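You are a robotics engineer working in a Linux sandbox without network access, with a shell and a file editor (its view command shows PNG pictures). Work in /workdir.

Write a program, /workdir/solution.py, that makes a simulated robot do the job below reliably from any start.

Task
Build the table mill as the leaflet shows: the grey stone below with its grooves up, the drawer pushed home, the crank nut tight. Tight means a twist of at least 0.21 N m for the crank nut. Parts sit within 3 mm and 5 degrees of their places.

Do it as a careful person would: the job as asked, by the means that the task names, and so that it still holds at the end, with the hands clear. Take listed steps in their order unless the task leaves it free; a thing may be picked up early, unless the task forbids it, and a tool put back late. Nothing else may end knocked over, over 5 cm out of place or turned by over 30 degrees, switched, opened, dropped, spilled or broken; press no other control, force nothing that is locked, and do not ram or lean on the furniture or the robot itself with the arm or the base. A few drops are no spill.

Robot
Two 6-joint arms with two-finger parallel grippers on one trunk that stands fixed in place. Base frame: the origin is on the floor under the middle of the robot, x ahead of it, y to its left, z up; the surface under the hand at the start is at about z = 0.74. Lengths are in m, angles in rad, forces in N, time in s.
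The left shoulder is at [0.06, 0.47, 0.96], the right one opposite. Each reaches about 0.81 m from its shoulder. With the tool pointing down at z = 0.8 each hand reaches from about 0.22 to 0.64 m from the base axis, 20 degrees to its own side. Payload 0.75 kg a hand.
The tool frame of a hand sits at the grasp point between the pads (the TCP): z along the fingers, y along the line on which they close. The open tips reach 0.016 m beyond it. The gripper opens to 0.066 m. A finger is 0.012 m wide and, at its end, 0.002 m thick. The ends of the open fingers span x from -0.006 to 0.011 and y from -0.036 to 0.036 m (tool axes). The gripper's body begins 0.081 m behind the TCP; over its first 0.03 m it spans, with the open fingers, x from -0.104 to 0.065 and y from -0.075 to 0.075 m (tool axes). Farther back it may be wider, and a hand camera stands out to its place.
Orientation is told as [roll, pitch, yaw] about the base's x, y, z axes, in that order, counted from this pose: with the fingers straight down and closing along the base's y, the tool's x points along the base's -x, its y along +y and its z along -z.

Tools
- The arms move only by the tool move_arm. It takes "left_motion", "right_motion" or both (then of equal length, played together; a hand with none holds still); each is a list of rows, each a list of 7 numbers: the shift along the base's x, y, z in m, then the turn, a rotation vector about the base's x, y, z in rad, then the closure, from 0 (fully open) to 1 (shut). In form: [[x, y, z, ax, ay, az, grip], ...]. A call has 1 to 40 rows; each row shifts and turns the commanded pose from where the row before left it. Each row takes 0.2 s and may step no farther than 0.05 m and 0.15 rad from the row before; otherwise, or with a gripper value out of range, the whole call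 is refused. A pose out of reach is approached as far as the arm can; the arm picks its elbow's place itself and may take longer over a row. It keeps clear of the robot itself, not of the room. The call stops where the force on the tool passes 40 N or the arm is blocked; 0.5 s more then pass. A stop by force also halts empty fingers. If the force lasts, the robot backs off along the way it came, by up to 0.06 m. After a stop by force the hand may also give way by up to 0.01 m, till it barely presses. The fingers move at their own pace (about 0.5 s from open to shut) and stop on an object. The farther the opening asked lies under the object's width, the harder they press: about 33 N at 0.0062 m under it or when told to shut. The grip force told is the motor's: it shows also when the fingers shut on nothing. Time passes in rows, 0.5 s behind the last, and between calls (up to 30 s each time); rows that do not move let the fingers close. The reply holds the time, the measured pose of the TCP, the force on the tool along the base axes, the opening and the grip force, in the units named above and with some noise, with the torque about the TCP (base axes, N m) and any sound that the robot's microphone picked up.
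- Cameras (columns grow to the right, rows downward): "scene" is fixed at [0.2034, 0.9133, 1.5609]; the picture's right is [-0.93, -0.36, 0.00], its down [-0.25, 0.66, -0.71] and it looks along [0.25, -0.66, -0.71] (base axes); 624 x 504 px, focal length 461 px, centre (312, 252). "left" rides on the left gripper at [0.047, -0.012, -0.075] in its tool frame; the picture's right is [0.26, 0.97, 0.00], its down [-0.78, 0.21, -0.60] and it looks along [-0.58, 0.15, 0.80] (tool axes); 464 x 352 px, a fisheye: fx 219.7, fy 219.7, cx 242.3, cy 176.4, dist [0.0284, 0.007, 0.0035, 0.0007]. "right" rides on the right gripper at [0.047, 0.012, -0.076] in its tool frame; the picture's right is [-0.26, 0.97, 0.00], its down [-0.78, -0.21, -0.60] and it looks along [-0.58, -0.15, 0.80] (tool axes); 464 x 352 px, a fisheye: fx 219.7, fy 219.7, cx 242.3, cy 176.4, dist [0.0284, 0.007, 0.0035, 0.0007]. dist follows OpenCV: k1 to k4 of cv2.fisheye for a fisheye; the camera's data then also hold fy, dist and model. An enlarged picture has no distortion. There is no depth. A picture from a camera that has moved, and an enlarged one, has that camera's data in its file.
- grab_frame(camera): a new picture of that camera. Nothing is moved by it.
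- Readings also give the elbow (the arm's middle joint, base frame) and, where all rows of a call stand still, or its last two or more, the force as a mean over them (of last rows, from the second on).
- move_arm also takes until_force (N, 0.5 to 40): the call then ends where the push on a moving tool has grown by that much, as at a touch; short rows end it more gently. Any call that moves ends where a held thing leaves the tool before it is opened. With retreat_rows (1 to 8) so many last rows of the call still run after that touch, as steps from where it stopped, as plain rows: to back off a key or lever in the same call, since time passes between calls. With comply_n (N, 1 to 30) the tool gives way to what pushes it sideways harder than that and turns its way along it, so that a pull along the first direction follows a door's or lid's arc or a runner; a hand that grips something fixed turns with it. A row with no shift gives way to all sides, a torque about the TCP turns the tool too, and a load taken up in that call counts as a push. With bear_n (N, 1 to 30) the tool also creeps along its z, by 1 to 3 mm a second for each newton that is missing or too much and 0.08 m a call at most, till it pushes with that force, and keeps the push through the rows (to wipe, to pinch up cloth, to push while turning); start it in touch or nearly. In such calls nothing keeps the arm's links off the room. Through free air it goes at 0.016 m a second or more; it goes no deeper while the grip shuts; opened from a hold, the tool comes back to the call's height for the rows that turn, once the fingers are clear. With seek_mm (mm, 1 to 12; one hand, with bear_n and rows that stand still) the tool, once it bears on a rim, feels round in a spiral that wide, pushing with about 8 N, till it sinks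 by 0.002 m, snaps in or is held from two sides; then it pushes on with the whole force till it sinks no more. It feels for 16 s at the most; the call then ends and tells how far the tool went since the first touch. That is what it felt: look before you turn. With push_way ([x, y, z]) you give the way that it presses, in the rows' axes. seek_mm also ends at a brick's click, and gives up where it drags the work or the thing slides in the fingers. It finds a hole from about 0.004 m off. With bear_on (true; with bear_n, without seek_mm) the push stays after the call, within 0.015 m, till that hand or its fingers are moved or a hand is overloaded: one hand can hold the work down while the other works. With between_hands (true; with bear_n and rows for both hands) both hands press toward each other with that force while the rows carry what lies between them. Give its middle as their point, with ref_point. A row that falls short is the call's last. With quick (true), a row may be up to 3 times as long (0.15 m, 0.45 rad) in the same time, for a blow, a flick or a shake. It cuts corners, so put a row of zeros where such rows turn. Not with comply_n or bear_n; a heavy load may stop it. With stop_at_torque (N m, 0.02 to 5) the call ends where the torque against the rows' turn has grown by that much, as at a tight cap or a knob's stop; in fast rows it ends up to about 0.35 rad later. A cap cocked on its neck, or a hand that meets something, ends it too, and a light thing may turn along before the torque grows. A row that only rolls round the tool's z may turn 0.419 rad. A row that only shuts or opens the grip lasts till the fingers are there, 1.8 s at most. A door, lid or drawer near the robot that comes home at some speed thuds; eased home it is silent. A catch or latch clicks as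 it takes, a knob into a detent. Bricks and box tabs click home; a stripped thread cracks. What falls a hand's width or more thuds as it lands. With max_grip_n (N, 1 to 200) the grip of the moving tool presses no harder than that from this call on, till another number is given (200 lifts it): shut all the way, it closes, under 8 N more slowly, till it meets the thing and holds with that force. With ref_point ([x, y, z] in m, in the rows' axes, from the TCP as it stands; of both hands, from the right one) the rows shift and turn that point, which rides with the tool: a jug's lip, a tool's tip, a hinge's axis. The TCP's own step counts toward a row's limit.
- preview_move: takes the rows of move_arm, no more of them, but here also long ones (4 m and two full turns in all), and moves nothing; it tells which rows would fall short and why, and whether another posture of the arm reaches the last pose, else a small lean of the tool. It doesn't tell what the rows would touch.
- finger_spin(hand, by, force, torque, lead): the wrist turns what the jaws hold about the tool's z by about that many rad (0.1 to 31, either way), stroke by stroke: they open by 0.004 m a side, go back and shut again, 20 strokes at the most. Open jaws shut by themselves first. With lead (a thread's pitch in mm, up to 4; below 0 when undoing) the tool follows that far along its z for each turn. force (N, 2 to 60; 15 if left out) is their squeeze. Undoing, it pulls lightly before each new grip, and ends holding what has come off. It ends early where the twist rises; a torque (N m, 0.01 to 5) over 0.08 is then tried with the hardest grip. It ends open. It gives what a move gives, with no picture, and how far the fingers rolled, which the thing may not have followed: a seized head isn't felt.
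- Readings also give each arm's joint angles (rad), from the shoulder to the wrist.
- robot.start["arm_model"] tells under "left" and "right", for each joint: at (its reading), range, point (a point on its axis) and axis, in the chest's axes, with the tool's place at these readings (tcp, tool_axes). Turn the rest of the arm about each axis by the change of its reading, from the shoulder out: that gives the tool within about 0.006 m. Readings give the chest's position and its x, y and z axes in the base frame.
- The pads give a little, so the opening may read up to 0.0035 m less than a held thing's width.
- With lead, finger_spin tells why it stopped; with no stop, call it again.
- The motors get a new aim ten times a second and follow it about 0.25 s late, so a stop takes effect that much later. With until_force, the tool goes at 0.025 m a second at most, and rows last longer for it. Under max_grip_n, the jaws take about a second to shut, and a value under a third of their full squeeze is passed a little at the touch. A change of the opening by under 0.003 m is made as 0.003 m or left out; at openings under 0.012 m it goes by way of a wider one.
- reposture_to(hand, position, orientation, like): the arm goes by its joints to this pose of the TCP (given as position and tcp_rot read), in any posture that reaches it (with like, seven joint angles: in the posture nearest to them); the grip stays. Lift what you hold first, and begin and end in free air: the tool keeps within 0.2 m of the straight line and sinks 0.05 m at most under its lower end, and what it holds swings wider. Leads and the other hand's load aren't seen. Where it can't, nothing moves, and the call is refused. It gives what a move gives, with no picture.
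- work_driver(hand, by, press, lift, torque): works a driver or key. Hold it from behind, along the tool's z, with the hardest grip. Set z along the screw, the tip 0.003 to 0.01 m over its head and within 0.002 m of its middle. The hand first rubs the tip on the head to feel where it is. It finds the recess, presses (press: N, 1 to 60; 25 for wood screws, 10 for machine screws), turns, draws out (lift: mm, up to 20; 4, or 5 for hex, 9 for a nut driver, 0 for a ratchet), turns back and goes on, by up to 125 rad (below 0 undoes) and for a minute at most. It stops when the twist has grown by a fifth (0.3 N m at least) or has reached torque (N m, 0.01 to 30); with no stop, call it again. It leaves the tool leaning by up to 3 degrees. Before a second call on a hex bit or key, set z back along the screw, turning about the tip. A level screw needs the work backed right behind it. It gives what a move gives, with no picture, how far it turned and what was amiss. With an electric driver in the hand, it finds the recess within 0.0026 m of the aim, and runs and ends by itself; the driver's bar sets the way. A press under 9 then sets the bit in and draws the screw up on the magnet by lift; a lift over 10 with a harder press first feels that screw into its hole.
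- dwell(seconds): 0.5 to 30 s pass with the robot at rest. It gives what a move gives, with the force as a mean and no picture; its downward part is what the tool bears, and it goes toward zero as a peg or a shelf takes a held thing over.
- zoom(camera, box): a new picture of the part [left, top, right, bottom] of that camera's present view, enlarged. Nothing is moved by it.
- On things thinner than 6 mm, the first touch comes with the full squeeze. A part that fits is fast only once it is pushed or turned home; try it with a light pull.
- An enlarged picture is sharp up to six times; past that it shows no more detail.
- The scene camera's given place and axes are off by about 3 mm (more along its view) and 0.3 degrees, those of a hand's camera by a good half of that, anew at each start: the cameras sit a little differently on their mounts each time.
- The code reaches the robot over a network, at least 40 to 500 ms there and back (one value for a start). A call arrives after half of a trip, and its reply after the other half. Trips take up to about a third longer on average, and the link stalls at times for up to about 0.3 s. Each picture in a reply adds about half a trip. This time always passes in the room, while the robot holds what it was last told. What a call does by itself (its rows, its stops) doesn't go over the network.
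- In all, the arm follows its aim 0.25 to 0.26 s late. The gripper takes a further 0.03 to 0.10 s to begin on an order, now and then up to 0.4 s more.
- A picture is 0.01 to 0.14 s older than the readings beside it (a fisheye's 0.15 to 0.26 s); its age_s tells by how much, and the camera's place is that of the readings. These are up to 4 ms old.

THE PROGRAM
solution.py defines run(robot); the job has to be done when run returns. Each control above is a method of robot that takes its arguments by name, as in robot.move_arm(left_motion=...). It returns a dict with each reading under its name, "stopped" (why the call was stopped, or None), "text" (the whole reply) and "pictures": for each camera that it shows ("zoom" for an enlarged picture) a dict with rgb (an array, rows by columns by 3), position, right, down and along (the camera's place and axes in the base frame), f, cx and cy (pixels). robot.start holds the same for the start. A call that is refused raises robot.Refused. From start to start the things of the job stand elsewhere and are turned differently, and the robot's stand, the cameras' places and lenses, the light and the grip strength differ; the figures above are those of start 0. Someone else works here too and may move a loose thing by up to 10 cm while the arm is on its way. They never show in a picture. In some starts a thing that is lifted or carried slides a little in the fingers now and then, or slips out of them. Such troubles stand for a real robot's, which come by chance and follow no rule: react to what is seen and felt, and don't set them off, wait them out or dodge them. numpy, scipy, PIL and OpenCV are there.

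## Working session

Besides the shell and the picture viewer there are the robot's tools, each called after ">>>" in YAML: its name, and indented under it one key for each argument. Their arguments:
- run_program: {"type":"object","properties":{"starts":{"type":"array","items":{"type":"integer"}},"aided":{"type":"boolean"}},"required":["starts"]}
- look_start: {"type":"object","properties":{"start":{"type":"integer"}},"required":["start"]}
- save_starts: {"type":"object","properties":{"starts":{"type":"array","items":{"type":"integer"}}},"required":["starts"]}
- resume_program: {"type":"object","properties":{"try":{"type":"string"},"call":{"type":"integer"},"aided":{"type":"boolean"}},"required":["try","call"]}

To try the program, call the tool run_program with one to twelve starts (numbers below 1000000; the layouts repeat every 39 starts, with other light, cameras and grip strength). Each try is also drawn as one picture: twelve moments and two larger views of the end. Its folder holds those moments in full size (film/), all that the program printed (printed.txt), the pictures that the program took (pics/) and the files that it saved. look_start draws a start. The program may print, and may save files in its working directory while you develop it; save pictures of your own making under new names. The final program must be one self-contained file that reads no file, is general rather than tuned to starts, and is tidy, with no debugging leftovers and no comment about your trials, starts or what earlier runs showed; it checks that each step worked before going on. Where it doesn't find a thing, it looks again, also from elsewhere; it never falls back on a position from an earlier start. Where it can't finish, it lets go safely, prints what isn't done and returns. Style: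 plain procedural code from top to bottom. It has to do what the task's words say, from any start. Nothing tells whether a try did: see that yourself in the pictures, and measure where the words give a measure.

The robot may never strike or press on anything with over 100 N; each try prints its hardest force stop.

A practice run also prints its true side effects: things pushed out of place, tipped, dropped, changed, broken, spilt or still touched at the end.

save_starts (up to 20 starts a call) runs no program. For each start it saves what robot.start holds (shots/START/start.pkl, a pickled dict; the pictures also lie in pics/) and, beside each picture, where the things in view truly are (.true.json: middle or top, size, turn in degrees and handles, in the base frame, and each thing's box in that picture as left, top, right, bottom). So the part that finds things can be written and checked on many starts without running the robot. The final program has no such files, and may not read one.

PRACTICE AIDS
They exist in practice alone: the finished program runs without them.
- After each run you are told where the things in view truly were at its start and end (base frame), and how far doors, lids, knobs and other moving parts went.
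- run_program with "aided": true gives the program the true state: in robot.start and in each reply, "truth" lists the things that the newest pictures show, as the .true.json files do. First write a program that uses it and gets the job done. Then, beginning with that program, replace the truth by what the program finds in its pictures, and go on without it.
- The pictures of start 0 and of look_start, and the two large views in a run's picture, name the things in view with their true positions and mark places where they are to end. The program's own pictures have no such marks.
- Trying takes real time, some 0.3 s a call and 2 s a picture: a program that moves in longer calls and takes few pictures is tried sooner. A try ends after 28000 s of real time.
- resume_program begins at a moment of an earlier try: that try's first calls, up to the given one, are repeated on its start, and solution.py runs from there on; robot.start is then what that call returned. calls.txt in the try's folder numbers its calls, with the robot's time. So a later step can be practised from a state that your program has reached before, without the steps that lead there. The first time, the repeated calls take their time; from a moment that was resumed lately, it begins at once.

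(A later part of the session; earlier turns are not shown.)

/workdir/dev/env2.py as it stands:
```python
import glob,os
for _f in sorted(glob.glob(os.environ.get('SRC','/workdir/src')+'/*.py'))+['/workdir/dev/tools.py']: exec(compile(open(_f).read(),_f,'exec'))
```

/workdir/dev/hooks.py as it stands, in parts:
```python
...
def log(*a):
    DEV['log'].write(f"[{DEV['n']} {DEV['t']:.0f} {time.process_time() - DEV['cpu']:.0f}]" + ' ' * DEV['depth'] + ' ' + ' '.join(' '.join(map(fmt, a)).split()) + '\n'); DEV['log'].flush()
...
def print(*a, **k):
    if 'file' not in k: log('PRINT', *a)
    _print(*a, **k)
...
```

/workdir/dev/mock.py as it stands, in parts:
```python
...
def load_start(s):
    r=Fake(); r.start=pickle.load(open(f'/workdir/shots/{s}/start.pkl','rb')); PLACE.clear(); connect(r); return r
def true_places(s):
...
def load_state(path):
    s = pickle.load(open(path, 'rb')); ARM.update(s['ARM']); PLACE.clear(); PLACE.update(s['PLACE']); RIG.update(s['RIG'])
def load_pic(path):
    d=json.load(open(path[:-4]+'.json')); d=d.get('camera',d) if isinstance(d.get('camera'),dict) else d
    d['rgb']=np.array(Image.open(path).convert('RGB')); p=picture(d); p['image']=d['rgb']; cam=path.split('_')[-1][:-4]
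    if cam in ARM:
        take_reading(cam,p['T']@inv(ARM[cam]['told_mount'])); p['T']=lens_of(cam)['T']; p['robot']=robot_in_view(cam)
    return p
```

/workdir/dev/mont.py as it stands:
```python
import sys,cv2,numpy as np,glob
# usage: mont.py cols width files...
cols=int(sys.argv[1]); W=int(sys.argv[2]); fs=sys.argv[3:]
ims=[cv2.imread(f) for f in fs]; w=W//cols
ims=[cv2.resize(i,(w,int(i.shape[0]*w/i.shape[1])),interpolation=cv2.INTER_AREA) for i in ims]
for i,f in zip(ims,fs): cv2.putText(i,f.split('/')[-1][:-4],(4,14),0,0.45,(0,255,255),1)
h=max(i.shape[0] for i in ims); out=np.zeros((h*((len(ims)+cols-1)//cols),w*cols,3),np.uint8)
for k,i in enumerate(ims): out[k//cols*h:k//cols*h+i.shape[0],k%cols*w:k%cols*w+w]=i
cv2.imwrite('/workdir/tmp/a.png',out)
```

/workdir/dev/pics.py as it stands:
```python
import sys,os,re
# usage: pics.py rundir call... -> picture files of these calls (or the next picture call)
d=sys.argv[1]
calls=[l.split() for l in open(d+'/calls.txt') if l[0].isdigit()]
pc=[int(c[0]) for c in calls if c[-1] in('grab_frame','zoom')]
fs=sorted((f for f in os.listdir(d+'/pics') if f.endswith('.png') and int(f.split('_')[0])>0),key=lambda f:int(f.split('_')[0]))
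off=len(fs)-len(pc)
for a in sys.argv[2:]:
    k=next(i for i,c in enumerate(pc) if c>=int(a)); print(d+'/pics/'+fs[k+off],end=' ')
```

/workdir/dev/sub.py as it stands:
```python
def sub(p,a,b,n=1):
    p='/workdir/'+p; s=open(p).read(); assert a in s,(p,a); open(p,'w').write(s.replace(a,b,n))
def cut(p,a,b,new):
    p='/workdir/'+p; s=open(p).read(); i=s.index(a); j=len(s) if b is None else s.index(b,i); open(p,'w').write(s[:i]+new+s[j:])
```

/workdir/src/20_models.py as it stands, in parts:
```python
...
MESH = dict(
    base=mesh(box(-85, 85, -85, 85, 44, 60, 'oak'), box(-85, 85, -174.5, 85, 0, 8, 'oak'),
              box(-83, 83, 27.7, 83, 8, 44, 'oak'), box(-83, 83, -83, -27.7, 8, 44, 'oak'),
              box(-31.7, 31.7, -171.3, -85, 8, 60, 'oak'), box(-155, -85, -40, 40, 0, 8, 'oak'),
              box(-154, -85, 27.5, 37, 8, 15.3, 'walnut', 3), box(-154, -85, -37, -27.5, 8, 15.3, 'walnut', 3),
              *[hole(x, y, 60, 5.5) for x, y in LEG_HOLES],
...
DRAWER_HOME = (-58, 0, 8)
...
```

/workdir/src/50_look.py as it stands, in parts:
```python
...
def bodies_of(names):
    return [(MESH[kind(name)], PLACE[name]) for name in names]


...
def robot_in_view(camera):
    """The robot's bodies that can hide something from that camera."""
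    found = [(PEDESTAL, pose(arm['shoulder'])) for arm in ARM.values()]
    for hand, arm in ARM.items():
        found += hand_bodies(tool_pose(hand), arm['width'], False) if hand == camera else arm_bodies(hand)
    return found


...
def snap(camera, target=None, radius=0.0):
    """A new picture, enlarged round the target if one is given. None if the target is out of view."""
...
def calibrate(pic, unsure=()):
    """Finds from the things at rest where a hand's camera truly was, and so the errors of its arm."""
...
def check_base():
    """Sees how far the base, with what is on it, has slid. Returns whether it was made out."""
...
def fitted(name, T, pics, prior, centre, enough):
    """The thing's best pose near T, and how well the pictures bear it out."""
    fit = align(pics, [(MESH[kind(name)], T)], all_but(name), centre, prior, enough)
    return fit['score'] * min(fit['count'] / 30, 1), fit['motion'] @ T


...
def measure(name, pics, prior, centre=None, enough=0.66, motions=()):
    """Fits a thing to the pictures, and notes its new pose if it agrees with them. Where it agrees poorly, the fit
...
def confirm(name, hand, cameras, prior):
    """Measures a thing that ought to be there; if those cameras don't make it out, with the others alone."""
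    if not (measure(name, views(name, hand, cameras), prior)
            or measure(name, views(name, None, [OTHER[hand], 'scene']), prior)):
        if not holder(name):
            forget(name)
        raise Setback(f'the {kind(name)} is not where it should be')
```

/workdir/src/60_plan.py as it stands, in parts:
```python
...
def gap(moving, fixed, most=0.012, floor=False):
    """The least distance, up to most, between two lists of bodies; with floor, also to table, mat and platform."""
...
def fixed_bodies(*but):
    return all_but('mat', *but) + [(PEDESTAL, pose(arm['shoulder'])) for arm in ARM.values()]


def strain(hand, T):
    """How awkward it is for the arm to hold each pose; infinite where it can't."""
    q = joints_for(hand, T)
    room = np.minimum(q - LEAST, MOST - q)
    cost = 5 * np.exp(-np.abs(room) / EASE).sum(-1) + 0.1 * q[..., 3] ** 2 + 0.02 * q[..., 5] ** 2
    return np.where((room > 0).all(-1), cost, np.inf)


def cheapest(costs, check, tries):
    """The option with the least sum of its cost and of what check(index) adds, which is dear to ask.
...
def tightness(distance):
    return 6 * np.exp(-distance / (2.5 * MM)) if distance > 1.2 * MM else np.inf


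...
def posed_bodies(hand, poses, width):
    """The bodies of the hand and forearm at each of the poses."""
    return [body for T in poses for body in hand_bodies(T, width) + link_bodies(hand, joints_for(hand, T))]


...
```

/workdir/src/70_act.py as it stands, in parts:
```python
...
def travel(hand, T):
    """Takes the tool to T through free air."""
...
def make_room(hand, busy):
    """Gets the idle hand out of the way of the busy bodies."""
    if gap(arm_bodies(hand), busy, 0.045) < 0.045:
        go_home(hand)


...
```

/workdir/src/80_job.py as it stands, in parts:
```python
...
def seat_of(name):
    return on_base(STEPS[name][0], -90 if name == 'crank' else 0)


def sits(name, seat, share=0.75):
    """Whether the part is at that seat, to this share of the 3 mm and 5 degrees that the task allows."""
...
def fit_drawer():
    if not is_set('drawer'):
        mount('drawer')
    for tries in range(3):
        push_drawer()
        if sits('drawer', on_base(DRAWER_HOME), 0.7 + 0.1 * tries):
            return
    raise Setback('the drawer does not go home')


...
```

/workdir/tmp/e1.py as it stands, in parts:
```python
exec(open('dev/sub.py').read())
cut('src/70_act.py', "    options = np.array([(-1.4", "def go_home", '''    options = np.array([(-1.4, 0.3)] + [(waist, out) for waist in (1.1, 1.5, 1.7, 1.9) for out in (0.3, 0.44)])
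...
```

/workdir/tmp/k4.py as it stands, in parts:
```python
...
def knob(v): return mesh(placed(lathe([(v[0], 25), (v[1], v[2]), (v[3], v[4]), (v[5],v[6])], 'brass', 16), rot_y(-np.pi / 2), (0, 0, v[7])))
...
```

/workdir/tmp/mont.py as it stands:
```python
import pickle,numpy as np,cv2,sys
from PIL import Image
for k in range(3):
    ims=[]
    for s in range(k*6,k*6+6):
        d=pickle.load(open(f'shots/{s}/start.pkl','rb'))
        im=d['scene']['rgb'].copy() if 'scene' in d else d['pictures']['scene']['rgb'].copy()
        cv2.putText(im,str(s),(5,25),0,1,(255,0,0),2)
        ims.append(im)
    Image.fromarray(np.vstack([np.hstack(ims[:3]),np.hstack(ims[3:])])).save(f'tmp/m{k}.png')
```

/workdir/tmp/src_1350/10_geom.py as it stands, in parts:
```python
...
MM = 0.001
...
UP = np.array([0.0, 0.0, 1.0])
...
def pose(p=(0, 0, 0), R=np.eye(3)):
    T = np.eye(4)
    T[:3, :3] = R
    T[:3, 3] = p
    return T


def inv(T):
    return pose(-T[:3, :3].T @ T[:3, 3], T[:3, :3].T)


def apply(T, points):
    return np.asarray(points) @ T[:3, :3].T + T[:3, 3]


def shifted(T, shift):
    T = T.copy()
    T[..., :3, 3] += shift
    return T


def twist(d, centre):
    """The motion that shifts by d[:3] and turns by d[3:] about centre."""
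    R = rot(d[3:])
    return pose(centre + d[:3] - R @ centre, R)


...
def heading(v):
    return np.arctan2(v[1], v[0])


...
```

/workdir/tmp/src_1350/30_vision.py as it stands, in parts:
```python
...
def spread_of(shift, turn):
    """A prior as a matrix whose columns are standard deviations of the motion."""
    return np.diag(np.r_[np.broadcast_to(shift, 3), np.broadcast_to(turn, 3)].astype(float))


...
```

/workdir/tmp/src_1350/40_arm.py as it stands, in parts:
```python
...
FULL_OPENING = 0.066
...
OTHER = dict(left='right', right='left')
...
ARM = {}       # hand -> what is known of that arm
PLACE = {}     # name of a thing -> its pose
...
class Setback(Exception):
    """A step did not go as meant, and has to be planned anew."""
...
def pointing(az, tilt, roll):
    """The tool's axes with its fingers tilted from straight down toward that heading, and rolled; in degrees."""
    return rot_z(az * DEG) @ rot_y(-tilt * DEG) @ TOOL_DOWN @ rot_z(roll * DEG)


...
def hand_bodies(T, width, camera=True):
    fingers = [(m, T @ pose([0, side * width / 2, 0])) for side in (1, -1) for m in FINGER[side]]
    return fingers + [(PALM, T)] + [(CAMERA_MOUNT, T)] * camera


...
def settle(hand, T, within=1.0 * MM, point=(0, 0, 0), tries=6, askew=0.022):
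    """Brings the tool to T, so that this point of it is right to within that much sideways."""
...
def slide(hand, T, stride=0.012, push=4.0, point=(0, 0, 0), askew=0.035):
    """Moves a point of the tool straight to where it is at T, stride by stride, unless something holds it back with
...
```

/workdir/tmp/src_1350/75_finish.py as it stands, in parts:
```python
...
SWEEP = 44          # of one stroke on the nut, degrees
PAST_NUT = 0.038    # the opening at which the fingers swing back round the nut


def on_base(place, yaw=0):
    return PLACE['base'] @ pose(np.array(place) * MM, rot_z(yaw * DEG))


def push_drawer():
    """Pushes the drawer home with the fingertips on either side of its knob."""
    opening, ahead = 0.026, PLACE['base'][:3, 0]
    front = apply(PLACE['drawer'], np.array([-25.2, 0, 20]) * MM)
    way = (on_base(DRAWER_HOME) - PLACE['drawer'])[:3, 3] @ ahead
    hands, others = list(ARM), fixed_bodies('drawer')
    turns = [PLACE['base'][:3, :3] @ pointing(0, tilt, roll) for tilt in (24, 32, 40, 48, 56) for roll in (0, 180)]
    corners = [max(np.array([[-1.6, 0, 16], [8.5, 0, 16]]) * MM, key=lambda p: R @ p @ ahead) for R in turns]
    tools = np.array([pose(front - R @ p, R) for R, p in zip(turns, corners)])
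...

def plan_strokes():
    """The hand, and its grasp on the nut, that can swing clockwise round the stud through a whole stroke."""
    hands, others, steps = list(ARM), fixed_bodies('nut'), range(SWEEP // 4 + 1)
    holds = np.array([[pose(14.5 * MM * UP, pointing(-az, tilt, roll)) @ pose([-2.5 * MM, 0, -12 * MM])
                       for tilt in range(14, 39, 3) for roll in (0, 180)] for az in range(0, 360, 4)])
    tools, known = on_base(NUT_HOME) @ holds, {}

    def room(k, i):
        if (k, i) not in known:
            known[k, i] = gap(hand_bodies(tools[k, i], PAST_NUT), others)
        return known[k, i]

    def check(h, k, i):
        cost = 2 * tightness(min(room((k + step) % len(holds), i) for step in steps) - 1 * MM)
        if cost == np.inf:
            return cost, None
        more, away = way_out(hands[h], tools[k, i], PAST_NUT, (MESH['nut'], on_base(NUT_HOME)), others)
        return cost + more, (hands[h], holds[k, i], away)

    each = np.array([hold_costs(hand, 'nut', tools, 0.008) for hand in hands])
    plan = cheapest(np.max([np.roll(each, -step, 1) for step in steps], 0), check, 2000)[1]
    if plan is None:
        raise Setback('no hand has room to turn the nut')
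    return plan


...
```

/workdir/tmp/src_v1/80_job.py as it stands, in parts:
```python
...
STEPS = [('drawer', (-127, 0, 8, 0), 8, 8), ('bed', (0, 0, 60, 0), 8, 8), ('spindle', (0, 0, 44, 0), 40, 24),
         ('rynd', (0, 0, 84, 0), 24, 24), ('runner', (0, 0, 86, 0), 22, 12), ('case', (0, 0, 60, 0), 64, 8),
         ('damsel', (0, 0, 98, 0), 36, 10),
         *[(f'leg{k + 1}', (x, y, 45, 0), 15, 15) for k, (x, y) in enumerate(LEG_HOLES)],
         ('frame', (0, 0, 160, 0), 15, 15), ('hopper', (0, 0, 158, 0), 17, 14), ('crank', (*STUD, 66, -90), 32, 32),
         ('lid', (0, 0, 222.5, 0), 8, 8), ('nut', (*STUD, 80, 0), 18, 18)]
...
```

```bash
cd /workdir; export OMP_NUM_THREADS=1 OPENBLAS_NUM_THREADS=1; sed -n 215,471p src/60_plan.py; grep -n "push_drawer" runs/047_start71/log.txt | head -3; cat tmp/t2.py
```

```text
        cost, away = way_out(hand, T[k], g['opening'][i], (MESH[kind(name)], at), others)
        return cost, dict(hand=hand, G=inv(at) @ T[k], width=g['width'][i], opening=g['opening'][i], away=away)

    return cheapest(hold_costs(hand, name, T, 0.04), check, 10)


def taking_bounds(hand, name, at):
    """Lower bounds of plan_taking's cost for poses of the part (first axes) and grasps (last axis)."""
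    T = at[..., None, None, :, :] @ (twins(name)[:, None] @ grasps(name)['G'])
    return hold_costs(hand, name, T, 0.04).min(-2)


def plan_direct(name, at, finish, tries=60):
    """The best way to take the part so that the same hand can set it in its place."""
    bound, exactly = finish
    hands, others = list(ARM), fixed_bodies(name)
    costs = np.array([taking_bounds(hand, name, at) + bound[hand] for hand in hands])

    def check(h, i):
        cost, taking = plan_taking(hands[h], name, i, at, others)
        return cost + (exactly(hands[h], i) if taking else 0) - costs[h, i], taking

    return cheapest(costs, check, tries)


def plan_handover(giver, name, finish, hold):
    """Where in the air the other hand can take the part over so that it can then set it in its place."""
    (bound, exactly), (in_hand, width) = finish, hold
    taker, g, m = OTHER[giver], grasps(name), MESH[kind(name)]
    useful = [i for i in np.argsort(bound[taker])[:70] if bound[taker][i] < bound[taker].min() + 3]
    if not useful:
        return np.inf, None
    side, opening = 1 if giver == 'left' else -1, min(width + 0.012, FULL_OPENING)
    tools = np.array([pose([x, side * y, z], pointing(side * az, tilt, roll))
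                      for x, y, z in ((0.30, 0.04, 1.0), (0.36, 0.06, 1.04)) for az in (-110, -85, -60, -35)
                      for tilt in (15, 40, 65) for roll in range(0, 360, 45)])
    giving = strain(giver, tools) + 0.5 * np.array([lean(T @ in_hand) for T in tools]) ** 2
    holds = (twins(name)[::2 if FOLD[kind(name)] == ROUND else 1, None] @ g['G'][useful]).reshape(-1, 4, 4)
    which = np.tile(useful, len(holds) // len(useful))
    own = hand_bodies(inv(in_hand), opening)
    backs = np.array([[0, 0, -20], [0, 0, -95], [-75, 0, -100], [0, 60, -95], [0, -60, -95]]) * MM
    apart = norm((holds[:, None, :3, :3] @ backs[..., None])[..., None, :, 0] + holds[:, None, None, :3, 3]
                 - apply(inv(in_hand), backs)).min((1, 2))
    crowding = np.where(apart > 0.04, 8 * np.exp(-apart / 0.04), np.inf)
    costs = giving[:, None] + strain(taker, (tools @ in_hand)[:, None] @ holds) + bound[taker][which] + crowding
    others, between = fixed_bodies(name), {}

    def check(t, k):
        i, at = which[k], tools[t] @ in_hand
        if k not in between:
            between[k] = min(gap(hand_bodies(holds[k] @ pose([0, 0, -back]), g['opening'][i]), own, 0.04)
                             for back in (0, 0.02))
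        if between[k] < 0.012 or exactly(taker, i) == np.inf:
            return np.inf, None
        T = at @ holds[k]
        first = hand_bodies(tools[t], opening) + link_bodies(giver, joints_for(giver, tools[t]))[1:]
        second = hand_bodies(T, g['opening'][i]) + link_bodies(taker, joints_for(taker, T))[1:]
        if gap(first + second + [(m, at)], others, 0.04, True) < 0.035:
            return np.inf, None
        coming, away = way_out(taker, T, g['opening'][i], (m, at), first)
        leaving, back = way_out(giver, tools[t], opening, (m, at), second)
        cost = coming + leaving + exactly(taker, i) - bound[taker][i] + 8 * np.exp(-between[k] / 0.012)
        return cost, dict(tool=tools[t], opening=opening, away=back,
                          taking=dict(hand=taker, G=holds[k], width=g['width'][i], opening=g['opening'][i], away=away))

    costs[costs > np.partition(costs, 2, axis=0)[2]] = np.inf
    return cheapest(costs, check, 300)


def leg_stands():
    """The holes in which a leg can stand: those of the rack, then those of the base."""
    return np.array([PLACE['rack'] @ pose([0, 0.075 - 0.05 * k, 0]) for k in range(4)]
                    + [PLACE['base'] @ pose(np.array([x, y, 45]) * MM) for x, y in LEG_HOLES])


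def free_spots(name, reach):
    """Spots on the mat with that much room round them, and a cost for the want of more."""
    spots = grid(apply(PLACE['mat'], [-0.07, -0.1, 0]), 0.42, 0.03)
    rim = np.array([R[:, 0] for R in QUARTERS]) * reach * 0.8
    spots = spots[norm(beyond_mat(spots[:, None] + rim)).max(1) == 0]
    taken = cKDTree(np.concatenate([apply(T, dots(body, 8 * MM)) for body, T in fixed_bodies(name)])[:, :2])
    room = taken.query(spots[:, :2])[0] - reach
    return spots[room > 0.005], 3 * np.exp(-room[room > 0.005] / 0.015)


def free_places(name):
    """Where the part can be put down upright (turns, places), and a cost for the want of room there."""
    m = MESH[kind(name)]
    if kind(name) in ('leg', 'spindle'):
        filled = [T[:3, 3] for body, T in all_but(name) if body is m]
        holes = leg_stands() if kind(name) == 'leg' else [PLACE['block']]
        holes = [T for T in holes if all(norm(T[:3, 3] - p) > 0.01 for p in filled)]
        return np.array(holes).reshape(-1, 4, 4) @ twins(name)[:, None], 3
    spots, crowding = free_spots(name, norm(m['V'][:, :2] - m['mass_centre'][:2]).max())
    return np.array([laid(m, rot_z(yaw * DEG), spots) for yaw in range(0, 360, 30)]), crowding


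def plan_staging(hand, name, finish, hold):
    """Where the hand can put the part down so that it can be taken anew and set in its place."""
    (seats, crowding), in_hand = free_places(name), hold[0]
    if not seats.size:
        return np.inf, None
    setting = hold_costs(hand, name, seats @ inv(in_hand), 0.04) + crowding
    best = np.argsort(setting, axis=0)[:2]
    seats = np.take_along_axis(seats, best[..., None, None], 0).reshape(-1, 4, 4)
    setting = np.take_along_axis(setting, best, 0).ravel()
    bounds = np.array([min((taking_bounds(h, name, seat) + finish[0][h]).min() for h in ARM) if cost < 8 else np.inf
                       for seat, cost in zip(seats, setting)])

    def check(k):
        cost, plan = plan_setting(hand, name, seats[k:k + 1], 0.04, hold)
        if plan:
            cost += plan_direct(name, seats[k], finish, 20)[0] - bounds[k]
        return cost - hold_costs(hand, name, seats[k] @ inv(in_hand), 0.04), plan

    return cheapest(setting + bounds, check, 6)


def plan_passing(hand, name, finish, hold=None):
    """The better of handing the part over and of putting it down for a new grasp."""
    hold = hold or hold_of(hand)
    cost, plan = plan_handover(hand, name, finish, hold)
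    if cost > 8:
        staged, staging = plan_staging(hand, name, finish, hold)
        if staged < cost:
            return staged, staging
    return cost, plan


def plan_laying(hand, name, hold):
    """Where on the mat the hand can lay the part down, as upright and as near to the other hand as may be."""
    m = MESH[kind(name)]
    spots, crowding = free_spots(name, m['radius'] + 0.01)
    lies = rests(name) + [PLACE[name][:3, :3]]
    seats = np.array([laid(m, rot_z(yaw * DEG) @ lie, spots) for lie in lies for yaw in range(0, 360, 30)])
    costs = (hold_costs(hand, name, seats @ inv(hold[0]), 0.05) + crowding + 4 * (1 - seats[..., 2, 2])
             + 12 * np.maximum(norm(spots - ARM[OTHER[hand]]['shoulder']) - 0.6, 0))

    def check(i, k):
        cost, plan = plan_setting(hand, name, seats[i, k:k + 1], 0.05, hold)
        return cost - hold_costs(hand, name, seats[i, k] @ inv(hold[0]), 0.05), plan

    return cheapest(costs, check, 60)


def plan_fetching(name, seats, rise):
    """How to take the part from where it lies: for one hand's work if that is easy enough, else to pass it on, and
    failing that to lay it down another way."""
    finish = finishing(name, seats, rise)
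    best = plan_direct(name, PLACE[name], finish)
    if best[0] < 9:
        return best
    hands, others, g = list(ARM), fixed_bodies(name), grasps(name)
    costs = np.array([taking_bounds(hand, name, PLACE[name]) + g['cost'] for hand in hands])
    costs += 0.8 * np.random.default_rng(0).random(costs.shape)
    asked, useless = 0, np.zeros(costs.shape, bool)
    for h, i in zip(*np.unravel_index(np.argsort(costs, axis=None)[:400], costs.shape)):
        if costs[h, i] + 4 > best[0] or asked >= (5 if best[0] < 30 else 14):
            break
        cost, taking = (np.inf, None) if useless[h, i] else plan_taking(hands[h], name, i, PLACE[name], others)
        if cost + 4 < best[0]:
            hold = inv(taking['G']), taking['width']
            onward = plan_passing(hands[h], name, finish, hold)[0]
            if min(onward, best[0]) > 30:
                onward = 30 + plan_laying(hands[h], name, hold)[0]
            cost += g['cost'][i] + onward + 1
            asked += 1
            useless[h] |= alike(name, i) & (cost > 16)
            if cost < best[0]:
                best = cost, taking
    return best


# ---------------------------------------------------------------- ways through the air

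def load_bodies(hand, q):
    """What of the arm can run into things, with the part that it holds."""
    arm = ARM[hand]
    T = tool_pose(hand, q)
    held = [(MESH[kind(arm['held'])], T @ arm['in_hand'])] if arm['held'] else []
    return hand_bodies(T, arm['width']) + link_bodies(hand, q)[1:] + held


def plan_way(hand, goal):
    """Postures through which the arm gets to the goal clear of everything; None if none are found.
    Routes are grown from both ends, first upward and toward the shoulder, then at random, until two can be joined."""
    start = ARM[hand]['q']
    others = fixed_bodies(ARM[hand]['held']) + arm_bodies(OTHER[hand])
    ends = [(q, gap(load_bodies(hand, q), others, 0.03, True)) for q in (start, goal)]
    rng = np.random.default_rng(round(10 * RIG['whim']))

    def clear(a, b, margin):
        for share in rng.permutation(np.linspace(0, 1, int(stretch(hand, a, b) / 0.015) + 2)[1:]):
            q = a + share * (b - a)
            need = min(margin, *[0.8 * room - 1 * MM + 0.25 * stretch(hand, q, end) for end, room in ends])
            if need > 0 and gap(load_bodies(hand, q), others, need, True) < need:
                return False
        return True

    def drawn_back(q, up, back, scatter):
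        T = shifted(chain(hand, q)[0], scatter * rng.normal(size=3) * [0.05, 0.05, 0])
        for pull in np.arange(back, back + 0.2, 0.02):
            drawn = solve(hand, T[:3, 3] + up * UP - pull * rot_z(q[0])[:, 0], T[:3, :3])
            if drawn[2] > min(q[2], 0.7):
                break
        drawn[3:] += scatter * rng.normal(size=3) * [0.1, 0.1, 0.2]
        return np.clip(drawn, np.minimum(LEAST, q), np.maximum(MOST, q))

    def length(route):
        return sum(stretch(hand, a, b) for a, b in zip(route, route[1:]))

    if clear(start, goal, 0.028):
        return [goal]
    shifts = [(up, back) for up in (0.01, 0.03, 0.07, 0.12, 0.18, 0.25) for back in (0, 0.06, 0.14)]
    outward, inward, tried = [[start]], [[goal]], set()
    for attempt, margin in enumerate((0.028, 0.028, 0.024, 0.02, 0.016, 0.016, 0.012, 0.012)):
        for routes in (outward, inward):
            stems = [routes[rng.integers(len(routes)) * (rng.random() < 0.5)] for _ in shifts]
            grown = [stem + [drawn_back(stem[-1], *shift, attempt > 0)] for stem, shift in zip(stems, shifts)]
            routes += [route for route in grown if clear(*route[-2:], margin)]
        ways = {(i, k): a + b[::-1] for i, a in enumerate(outward) for k, b in enumerate(inward) if (i, k) not in tried}
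        for i, k in sorted(ways, key=lambda pair: length(ways[pair]))[:350]:
            tried.add((i, k))
            if clear(outward[i][-1], inward[k][-1], margin):
                return ways[i, k][1:]
    return None


def posed_bodies(hand, poses, width):
    """The bodies of the hand and forearm at each of the poses."""
    return [body for T in poses for body in hand_bodies(T, width) + link_bodies(hand, joints_for(hand, T))]


def plan_lookout(hand, points, busy, sight, steep=0.45):
    """A pose, well clear of the busy bodies, from which the hand's camera sees the points from across that sight,
    looking down about so steeply (the sine)."""
    target, arm = points.mean(0), ARM[hand]
    turns = np.array([pointing(az, tilt, roll) for az in range(-150, 151, 15) for tilt in (0, 15, 30, 50)
                      for roll in (0, 90, 180, 270)])
    looks = turns @ [-0.68, 0, 0.73]
    distances = np.array([0.22, 0.28, 0.35, 0.45])[:, None]
    T = np.tile(np.eye(4), (len(distances), len(turns), 1, 1))
    T[..., :3, :3] = turns
    T[..., :3, 3] = target - distances[..., None] * looks - turns @ arm['mount'][:3, 3]
    costs = (strain(hand, T) + 5 * distances + 2 * (looks @ sight) ** 2 + 4 * (looks[:, 2] + steep) ** 2
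             + 0.3 * norm(joints_for(hand, T) - arm['q']))
    costs[T[..., 2, 3] < MAT_TOP + (0.16 if missing() else 0.09)] = np.inf
    others = fixed_bodies() + busy

    def check(d, k):
        bodies = posed_bodies(hand, [T[d, k]], FULL_OPENING)
        if gap(bodies[:6] + bodies[7:], others, 0.05, True) < 0.05:
            return np.inf, None
        unseen = hidden(apply(T[d, k], arm['mount'][:3, 3]), points, others).mean()
        return 4 * unseen + hidden(RIG['scene']['T'][:3, 3], points, bodies).mean(), T[d, k]

    return cheapest(costs, check, 150)[1]
95:[79 161 56] > push_drawer
119:[91 174 60] > push_drawer
193:[150 236 69] > push_drawer
exec(open('dev/mock.py').read())
def tl(T): return round(np.degrees(np.arccos(-T[2,2])))
only=[a for a in sys.argv[1:] if not a.isdigit()]
for s in [int(a) for a in sys.argv[1:] if a.isdigit()]:
    load_start(s); PLACE.update(true_places(s)); out=[]
    for name,(_,rise,_) in STEPS.items():
        if name not in PLACE: continue
        seat=seat_of(name); seats=seat@twins(name); t=time.time(); rise=rise*MM+.02
        if not only or kind(name) in only:
            cost,tk=plan_fetching(name,seats,rise); txt=f'{name}:{cost:.1f}'
            if tk:
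                h=tk['hand']; txt+=f" {h[0]}{tl(PLACE[name]@tk['G'])}"; hold=inv(tk['G']),tk['width']
                c,p=plan_setting(h,name,seats,rise,hold)
                if c>12:
                    c,p=plan_passing(h,name,finishing(name,seats,rise),hold)
                    if p and 'taking' in p: txt+=f" >H{tl(seat@p['taking']['G'])}"
                    elif p: txt+=f" >S{(p['seat'][:2,3]*1e3).round().astype(int)}"
            out.append(txt+(f' ({time.time()-t:.0f}s)' if time.time()-t>4 else ''))
        PLACE[name]=seat if name!='drawer' else seat@pose([.069,0,0])
    if not only or 'strokes' in only:
        t=time.time()
        try:
            r=plan_strokes(); out.append(f"strokes {r[0][0]} tilt {tl(r[1])} az {np.degrees(heading(r[1][:3,2])):.0f} camz {r[1][2,0]:.2f} ({time.time()-t:.0f}s)")
        except Setback as e: out.append(str(e))
    print(s,' | '.join(out),flush=True)
```

```bash
cd /workdir; export OMP_NUM_THREADS=1 OPENBLAS_NUM_THREADS=1; cat > tmp/pd.py <<'E'
exec(open('/workdir/dev/mock.py').read())
np.set_printoptions(precision=0,linewidth=220,suppress=True)
load_state('runs/047_start71/dbg/state_79.pkl')
print({n:(PLACE[n][:2,3]*1e3).round() for n in PLACE}); print('crank heading',np.degrees(heading(PLACE['crank'][:3,0])))
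opening, ahead = 0.026, PLACE['base'][:3, 0]
front = apply(PLACE['drawer'], np.array([-25.2, 0, 20]) * MM)
way = (on_base(DRAWER_HOME) - PLACE['drawer'])[:3, 3] @ ahead
for roll in (0,180):
  for tilt in (8,16,24,32,40,48,56):
    R=PLACE['base'][:3, :3] @ pointing(0, tilt, roll)
    p=max(np.array([[-1.6, 0, 16], [8.5, 0, 16]]) * MM, key=lambda p: R @ p @ ahead)
    T=pose(front-R@p,R)
    st=[shifted(T, along * ahead + up * UP) for along, up in ((-0.015, 0.025), (-0.012, 0), (way, 0))]
    near={n:np.array([gap(hand_bodies(S,opening),bodies_of([n])) for S in st])*1e3 for n in PLACE if n not in ('mat','drawer')}
    print(roll,tilt,[np.array([strain(h,S) for S in st]) for h in ARM],{n:v for n,v in near.items() if v.min()<11.9})
E
python3 tmp/pd.py; python3 dev/mont.py 1 900 $(python3 dev/pics.py runs/047_start71 78)
```

```text
{'base': array([521., 159.]), 'mat': array([521., 159.]), 'rack': array([ 345., -236.]), 'block': array([346., 524.]), 'leg1': array([ 344., -160.]), 'leg2': array([ 345., -211.]), 'leg3': array([ 344., -261.]), 'leg4': array([ 344., -311.]), 'spindle': array([346., 525.]), 'runner': array([416., 331.]), 'lid': array([450., -71.]), 'drawer': array([394., 160.]), 'case': array([531., 558.]), 'nut': array([355.,  29.]), 'frame': array([ 481., -302.]), 'hopper': array([ 597., -132.]), 'bed': array([583., 343.]), 'crank': array([307., 196.]), 'rynd': array([280., 337.]), 'damsel': array([549., 426.])}
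crank heading -68.58097486071163
0 8 [array([0., 0., 0.]), array([inf, inf, inf])] {'base': array([12., 12., -0.]), 'crank': array([12.,  6., 12.])}
0 16 [array([0., 0., 0.]), array([inf, inf, inf])] {'base': array([12., 12., -0.]), 'crank': array([12.,  3., 12.])}
0 24 [array([0., 0., 0.]), array([inf, inf, inf])] {'base': array([12., 12., -0.]), 'crank': array([11., -0., 12.])}
0 32 [array([0., 0., 0.]), array([inf, inf, inf])] {'base': array([12., 12.,  1.]), 'crank': array([11.,  0., 12.])}
0 40 [array([0., 0., 0.]), array([inf, inf, inf])] {'base': array([12., 12.,  4.]), 'crank': array([9., 0., 3.])}
0 48 [array([1., 1., 1.]), array([inf, inf, inf])] {'base': array([12., 12.,  6.]), 'crank': array([ 7., -0., -2.])}
0 56 [array([1., 1., 1.]), array([inf, inf, inf])] {'base': array([12., 12.,  8.]), 'crank': array([ 5.,  0., -2.])}
180 8 [array([0., 0., 0.]), array([inf, inf, inf])] {'base': array([12., 12.,  0.]), 'crank': array([12.,  3., 12.])}
180 16 [array([0., 0., 0.]), array([inf, inf, inf])] {'base': array([12., 12., -0.]), 'crank': array([12.,  0., 12.])}
180 24 [array([0., 0., 0.]), array([inf, inf, inf])] {'base': array([12., 12.,  2.]), 'crank': array([11., -0., 12.])}
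180 32 [array([0., 0., 0.]), array([inf, inf, inf])] {'base': array([12., 12.,  4.]), 'crank': array([ 9., -0., 12.])}
180 40 [array([0., 0., 0.]), array([inf, inf, inf])] {'base': array([12., 12.,  6.]), 'crank': array([ 7.,  0., 12.])}
180 48 [array([0., 0., 0.]), array([inf, inf, inf])] {'base': array([12., 12.,  8.]), 'crank': array([5., 0., 9.])}
180 56 [array([0., 1., 1.]), array([inf, inf, inf])] {'base': array([12., 12., 10.]), 'crank': array([ 2., -0., -0.])}
```

View /workdir/tmp/a.png

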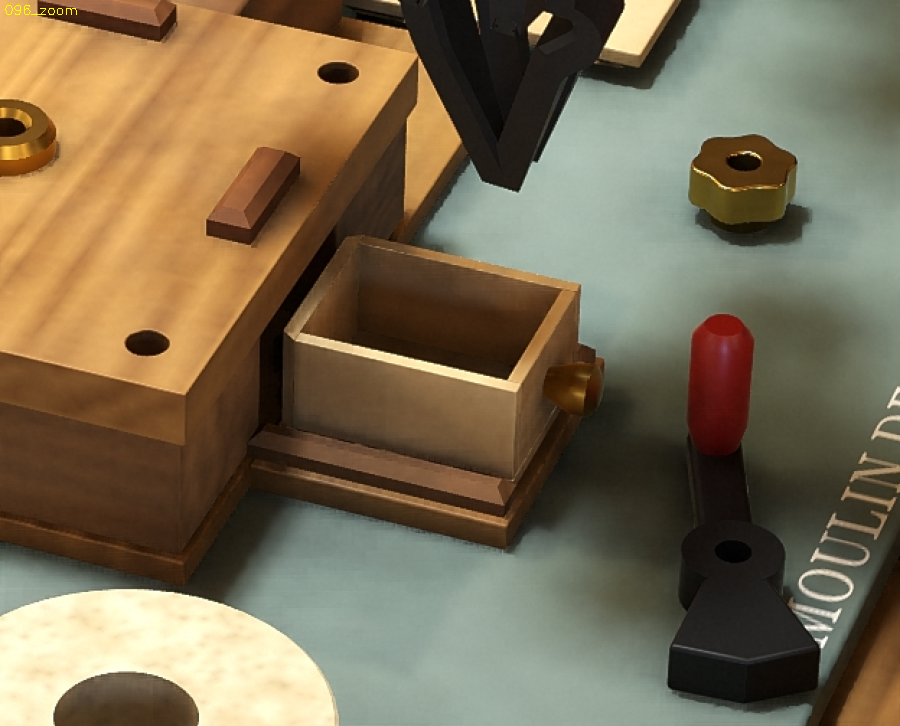

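```bash
cd /workdir; rm -rf tmp/src_1650; cp -r src tmp/src_1650; cat > tmp/ed.py <<'E'
exec(open('dev/sub.py').read())
P='src/75_finish.py'
cut(P,'def push_drawer():','def plan_strokes():','''def plan_push():
    """How a hand can push the drawer: home or, where there is little room before it, a part of the way.
    Returns the hand, the tool's pose at the first touch, the point of it that touches, and the length of the push."""
    hands, others, ahead = list(ARM), fixed_bodies('drawer'), PLACE['base'][:3, 0]
    front = apply(PLACE['drawer'], np.array([-25.2, 0, 20]) * MM)
    way = (on_base(DRAWER_HOME) - PLACE['drawer'])[:3, 3] @ ahead
    turns = [PLACE['base'][:3, :3] @ pointing(0, tilt, roll) for tilt in range(-8, 57, 8) for roll in (0, 180)]
    corners = [max(np.array([[-1.6, 0, 16], [8.5, 0, 16]]) * MM, key=lambda p: R @ p @ ahead) for R in turns]
    tools = np.array([pose(front - R @ p, R) for R, p in zip(turns, corners)])
    for share in (1, 0.6, 0.35):
        length = share * (way + 0.006)
        stages = [shifted(tools, along * ahead + up * UP)
                  for along, up in ((-0.015, 0.025), (-0.012, 0), (min(length, way), 0))]

        def check(h, k):
            room = min(gap(hand_bodies(T[k], PAST_KNOB), others, floor=True) for T in stages)
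            return tightness(room - 1 * MM), (hands[h], tools[k], corners[k], length)

        plan = cheapest(np.array([np.max([strain(hand, T) for T in stages], 0) for hand in hands]), check, 36)[1]
        if plan:
            return plan
    raise Setback('no hand can get at the drawer to push it')


def push_drawer():
    """Pushes the drawer with the fingertips on either side of its knob."""
    hand, tool, corner, length = plan_push()
    ahead = PLACE['base'][:3, 0]

    def tool_at(along, up=0.0):
        return shifted(tool, along * ahead + up * UP)

    make_room(OTHER[hand], posed_bodies(hand, [tool_at(-0.015, 0.025), tool_at(length)], PAST_KNOB))
    ARM[hand]['grip'] = 1 - PAST_KNOB / FULL_OPENING
    travel(hand, tool_at(-0.015, 0.025))
    calibrate(snap(hand))
    settle(hand, tool_at(-0.012), 2 * MM, corner, 4)
    slide(hand, tool_at(-0.004), 0.008, point=corner)
    if length > 0.018:
        slide(hand, tool_at(length - 0.014), 0.008, 5, corner, 0.1)
    pushed = length - slide(hand, tool_at(length), 0.003, 2, corner, 0.1)
    way = (on_base(DRAWER_HOME) - PLACE['drawer'])[:3, 3] @ ahead
    PLACE['drawer'] = shifted(PLACE['drawer'], np.clip(pushed, 0, way) * ahead)
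    slide(hand, tool_at(max(pushed - 0.035, -0.015), 0.018), 0.015, point=corner, askew=0.1)
    check_base()
    confirm('drawer', hand, [OTHER[hand], 'scene'], spread_of([4 * MM, 1 * MM, 0.5 * MM], 0.01))


''')
sub(P,"PAST_NUT = 0.038    # the opening at which the fingers swing back round the nut\n","PAST_NUT = 0.038    # the opening at which the fingers swing back round the nut\nPAST_KNOB = 0.026   # the opening at which they push the drawer\n")
P='src/80_job.py'
sub(P,'''    for tries in range(3):
        push_drawer()
        if sits('drawer', on_base(DRAWER_HOME), 0.7 + 0.1 * tries):''','''    for tries in range(6):
        push_drawer()
        if sits('drawer', on_base(DRAWER_HOME), 0.7 + 0.04 * tries):''')
E
python3 tmp/ed.py; cat dev/sub.py; ./build.sh; export OMP_NUM_THREADS=1 OPENBLAS_NUM_THREADS=1; cat > tmp/pd2.py <<'E'
exec(open('dev/mock.py').read())
def tl(T): return round(np.degrees(np.arctan2(T[0,2],-T[2,2])))
def sim():
    PLACE['drawer']=seat_of('drawer'); out=[]
    for i in range(6):
        try: h,T,c,l=plan_push()
        except Setback: out.append('FAIL'); break
        way=(on_base(DRAWER_HOME)-PLACE['drawer'])[0,3]
        out.append(f"{h[0]}{tl(T)}/{T[0,0]:.0f}:{l*1e3:.0f}"); PLACE['drawer']=shifted(PLACE['drawer'],[min(l,way),0,0])
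        if l>way: break
    return out
for s in range(39):
    load_start(s); PLACE.update(true_places(s)); print(s,*sim(),end=' | ')
print()
load_start(0); PLACE.update(true_places(0)); keep=dict(PLACE)
for n in ('case','hopper','crank','damsel','runner'):
  for d in (0.02,0.03,0.04):
    for k in list(PLACE):
        if k in STEPS and k!='drawer': PLACE.pop(k)
    r=-MESH[n]['V'][:,0].max() 
    PLACE[n]=PLACE['base']@pose([-0.155-d+r,0,0]); print(n,d,*sim())
E
python3 tmp/pd2.py
```

```text
def sub(p,a,b,n=1):
    p='/workdir/'+p; s=open(p).read(); assert a in s,(p,a); open(p,'w').write(s.replace(a,b,n))
def cut(p,a,b,new):
    p='/workdir/'+p; s=open(p).read(); i=s.index(a); j=len(s) if b is None else s.index(b,i); open(p,'w').write(s[:i]+new+s[j:])
0 l48/-1:75 | 1 l48/-1:75 | 2 l48/-1:75 | 3 l48/-1:75 | 4 l56/-1:75 | 5 l48/-1:75 | 6 l48/-1:75 | 7 l48/-1:75 | 8 l56/-1:75 | 9 l48/-1:75 | 10 l48/-1:75 | 11 l48/1:75 | 12 l48/-1:75 | 13 l48/-1:75 | 14 l40/-1:75 | 15 l48/-1:75 | 16 l56/-1:75 | 17 l48/-1:75 | 18 l40/-1:75 | 19 l48/-1:75 | 20 l48/-1:75 | 21 l48/-1:75 | 22 l48/-1:75 | 23 l48/-1:75 | 24 l48/-1:75 | 25 l48/-1:75 | 26 l48/1:75 | 27 l48/1:75 | 28 l40/-1:75 | 29 l48/1:75 | 30 l40/-1:75 | 31 l40/-1:75 | 32 l0/-1:45 l40/1:30 | 33 l48/1:75 | 34 l48/-1:75 | 35 l48/-1:75 | 36 l48/-1:75 | 37 l48/-1:75 | 38 l48/-1:75 | 
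case 0.02 FAIL
case 0.03 l-8/-1:45 l16/1:18 FAIL
case 0.04 l0/-1:45 l16/1:18 FAIL
hopper 0.02 FAIL
hopper 0.03 l-8/-1:45 l16/1:18 l24/1:4 l32/1:8
hopper 0.04 l0/-1:45 l24/1:18 l32/1:12
crank 0.02 l40/-1:75
crank 0.03 l40/-1:75
crank 0.04 l40/-1:75
damsel 0.02 l0/-1:45 l40/1:30
damsel 0.03 l0/-1:45 l40/1:30
damsel 0.04 l8/-1:45 l40/1:30
runner 0.02 FAIL
runner 0.03 l40/-1:75
runner 0.04 l40/-1:75
```

```bash
cd /workdir; export OMP_NUM_THREADS=1 OPENBLAS_NUM_THREADS=1; cat > tmp/cm.py <<'E'
# crank measurement from the hand pictures of the tightening
exec(open('/workdir/dev/mock.py').read())
import subprocess,re
np.set_printoptions(precision=1)
for run in sys.argv[1:]:
    run='runs/'+run
    L=open(run+'/log.txt').read().split('\n')
    i=next(k for k,l in enumerate(L) if '> tighten' in l); n0=int(L[i].split()[0][1:])
    load_state(f'{run}/dbg/state_{n0}.pkl')
    calls=[int(l.split()[0][1:]) for l in L[i:] if 'measure nut' in l][:17]
    fs=subprocess.run(['python3','dev/pics.py',run]+[str(c) for c in calls],capture_output=True,text=True).stdout.split()
    out=[]; t=time.time()
    for c,f in zip(calls,fs):
        p=load_pic(f); p['camera']='right'; ARM['right']['width']=PAST_NUT; p['robot']=robot_in_view('right')
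        calibrate(p,['nut'])
        measure('nut',[p],spread_of([0.6 * MM, 0.6 * MM, 1 * MM], [0, 0, 0.25]))
        stud=PLACE['crank'][:3,3]
        turns=[twist(np.r_[0,0,0,a*UP],stud) for a in (-0.6,-0.3,0.3,0.6)]
        T0=PLACE['crank']; prior=spread_of([0.2*MM,0.2*MM,0],[0,0,0.06])
        s=fitted('crank',T0,[p],prior,stud,0.66)[0]
        ok=measure('crank',[p],prior,stud,motions=turns)
        s2=fitted('crank',PLACE['crank'],[p],prior*0.01,stud,0)[0]
        out.append(f"{np.degrees(heading((inv(seat_of('crank'))@PLACE['crank'])[:3,0])):.1f}({s:.2f},{s2:.2f}{'' if ok else ' F'})")
    print(run,' '.join(out),f'{time.time()-t:.0f}s')
E
python3 tmp/cm.py 047_start67 047_start69 047_start60 047_start63 047_start72 046_start41
```

```text
runs/047_start67 -1.8(0.48,0.48) -1.7(0.47,0.46) -1.7(0.48,0.48) -1.9(0.42,0.42) -1.8(0.46,0.45) -1.8(0.45,0.45) -1.8(0.45,0.44) -1.7(0.47,0.46) 13.4(0.49,0.48) 13.6(0.49,0.49) 14.3(0.50,0.50) 14.4(0.52,0.52) 14.5(0.48,0.48) 14.5(0.55,0.54) 14.6(0.50,0.50) 20s
runs/047_start69 0.7(0.52,0.52) 0.6(0.49,0.49) 0.9(0.50,0.50) 0.9(0.48,0.47) 0.9(0.49,0.48) 0.9(0.49,0.47) 1.0(0.52,0.52) 1.1(0.50,0.49) 1.2(0.50,0.51) 1.4(0.51,0.51) 9.6(0.47,0.54) 9.9(0.53,0.54) 25.2(0.55,0.56) 30.9(0.60,0.60) 30.9(0.58,0.58) 16s
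runs/047_start60 0.9(0.50,0.50) 0.7(0.51,0.52) 0.7(0.51,0.51) 0.7(0.46,0.45) 0.7(0.48,0.48) 0.7(0.48,0.48) 0.7(0.49,0.48) 0.7(0.48,0.48) 0.7(0.49,0.49) 0.8(0.49,0.49) 0.7(0.48,0.48) 0.8(0.49,0.50) 0.7(0.48,0.48) 0.9(0.50,0.49) 0.9(0.49,0.49) 20s
runs/047_start63 1.5(0.46,0.46) 1.5(0.50,0.50) 1.2(0.44,0.45) 1.4(0.47,0.46) 1.3(0.40,0.40) 1.4(0.46,0.47) 1.3(0.43,0.43) 1.3(0.41,0.41) 1.4(0.45,0.44) 1.4(0.44,0.44) 1.5(0.44,0.43) 1.4(0.39,0.39) 1.2(0.41,0.41) 1.8(0.44,0.43) 1.9(0.41,0.42) 2.0(0.42,0.42) 24s
runs/047_start72 0.4(0.49,0.49) 0.5(0.49,0.49) 0.5(0.47,0.46) 0.4(0.47,0.47) 0.6(0.50,0.50) 0.4(0.49,0.49) 0.5(0.48,0.48) 0.5(0.50,0.48) 0.4(0.51,0.50) 0.5(0.49,0.48) 0.5(0.48,0.47) 0.7(0.50,0.50) 1.2(0.47,0.46) 1.9(0.47,0.46) 2.2(0.46,0.46) 19s
runs/046_start41 1.0(0.50,0.49) 0.9(0.51,0.51) 0.8(0.51,0.51) 0.9(0.51,0.51) 0.8(0.50,0.50) 0.9(0.49,0.49) 0.9(0.48,0.48) 0.8(0.47,0.47) 0.9(0.51,0.51) 0.9(0.50,0.50) 0.9(0.48,0.48) 0.9(0.47,0.48) 0.8(0.46,0.47) 0.9(0.50,0.50) 15s
```

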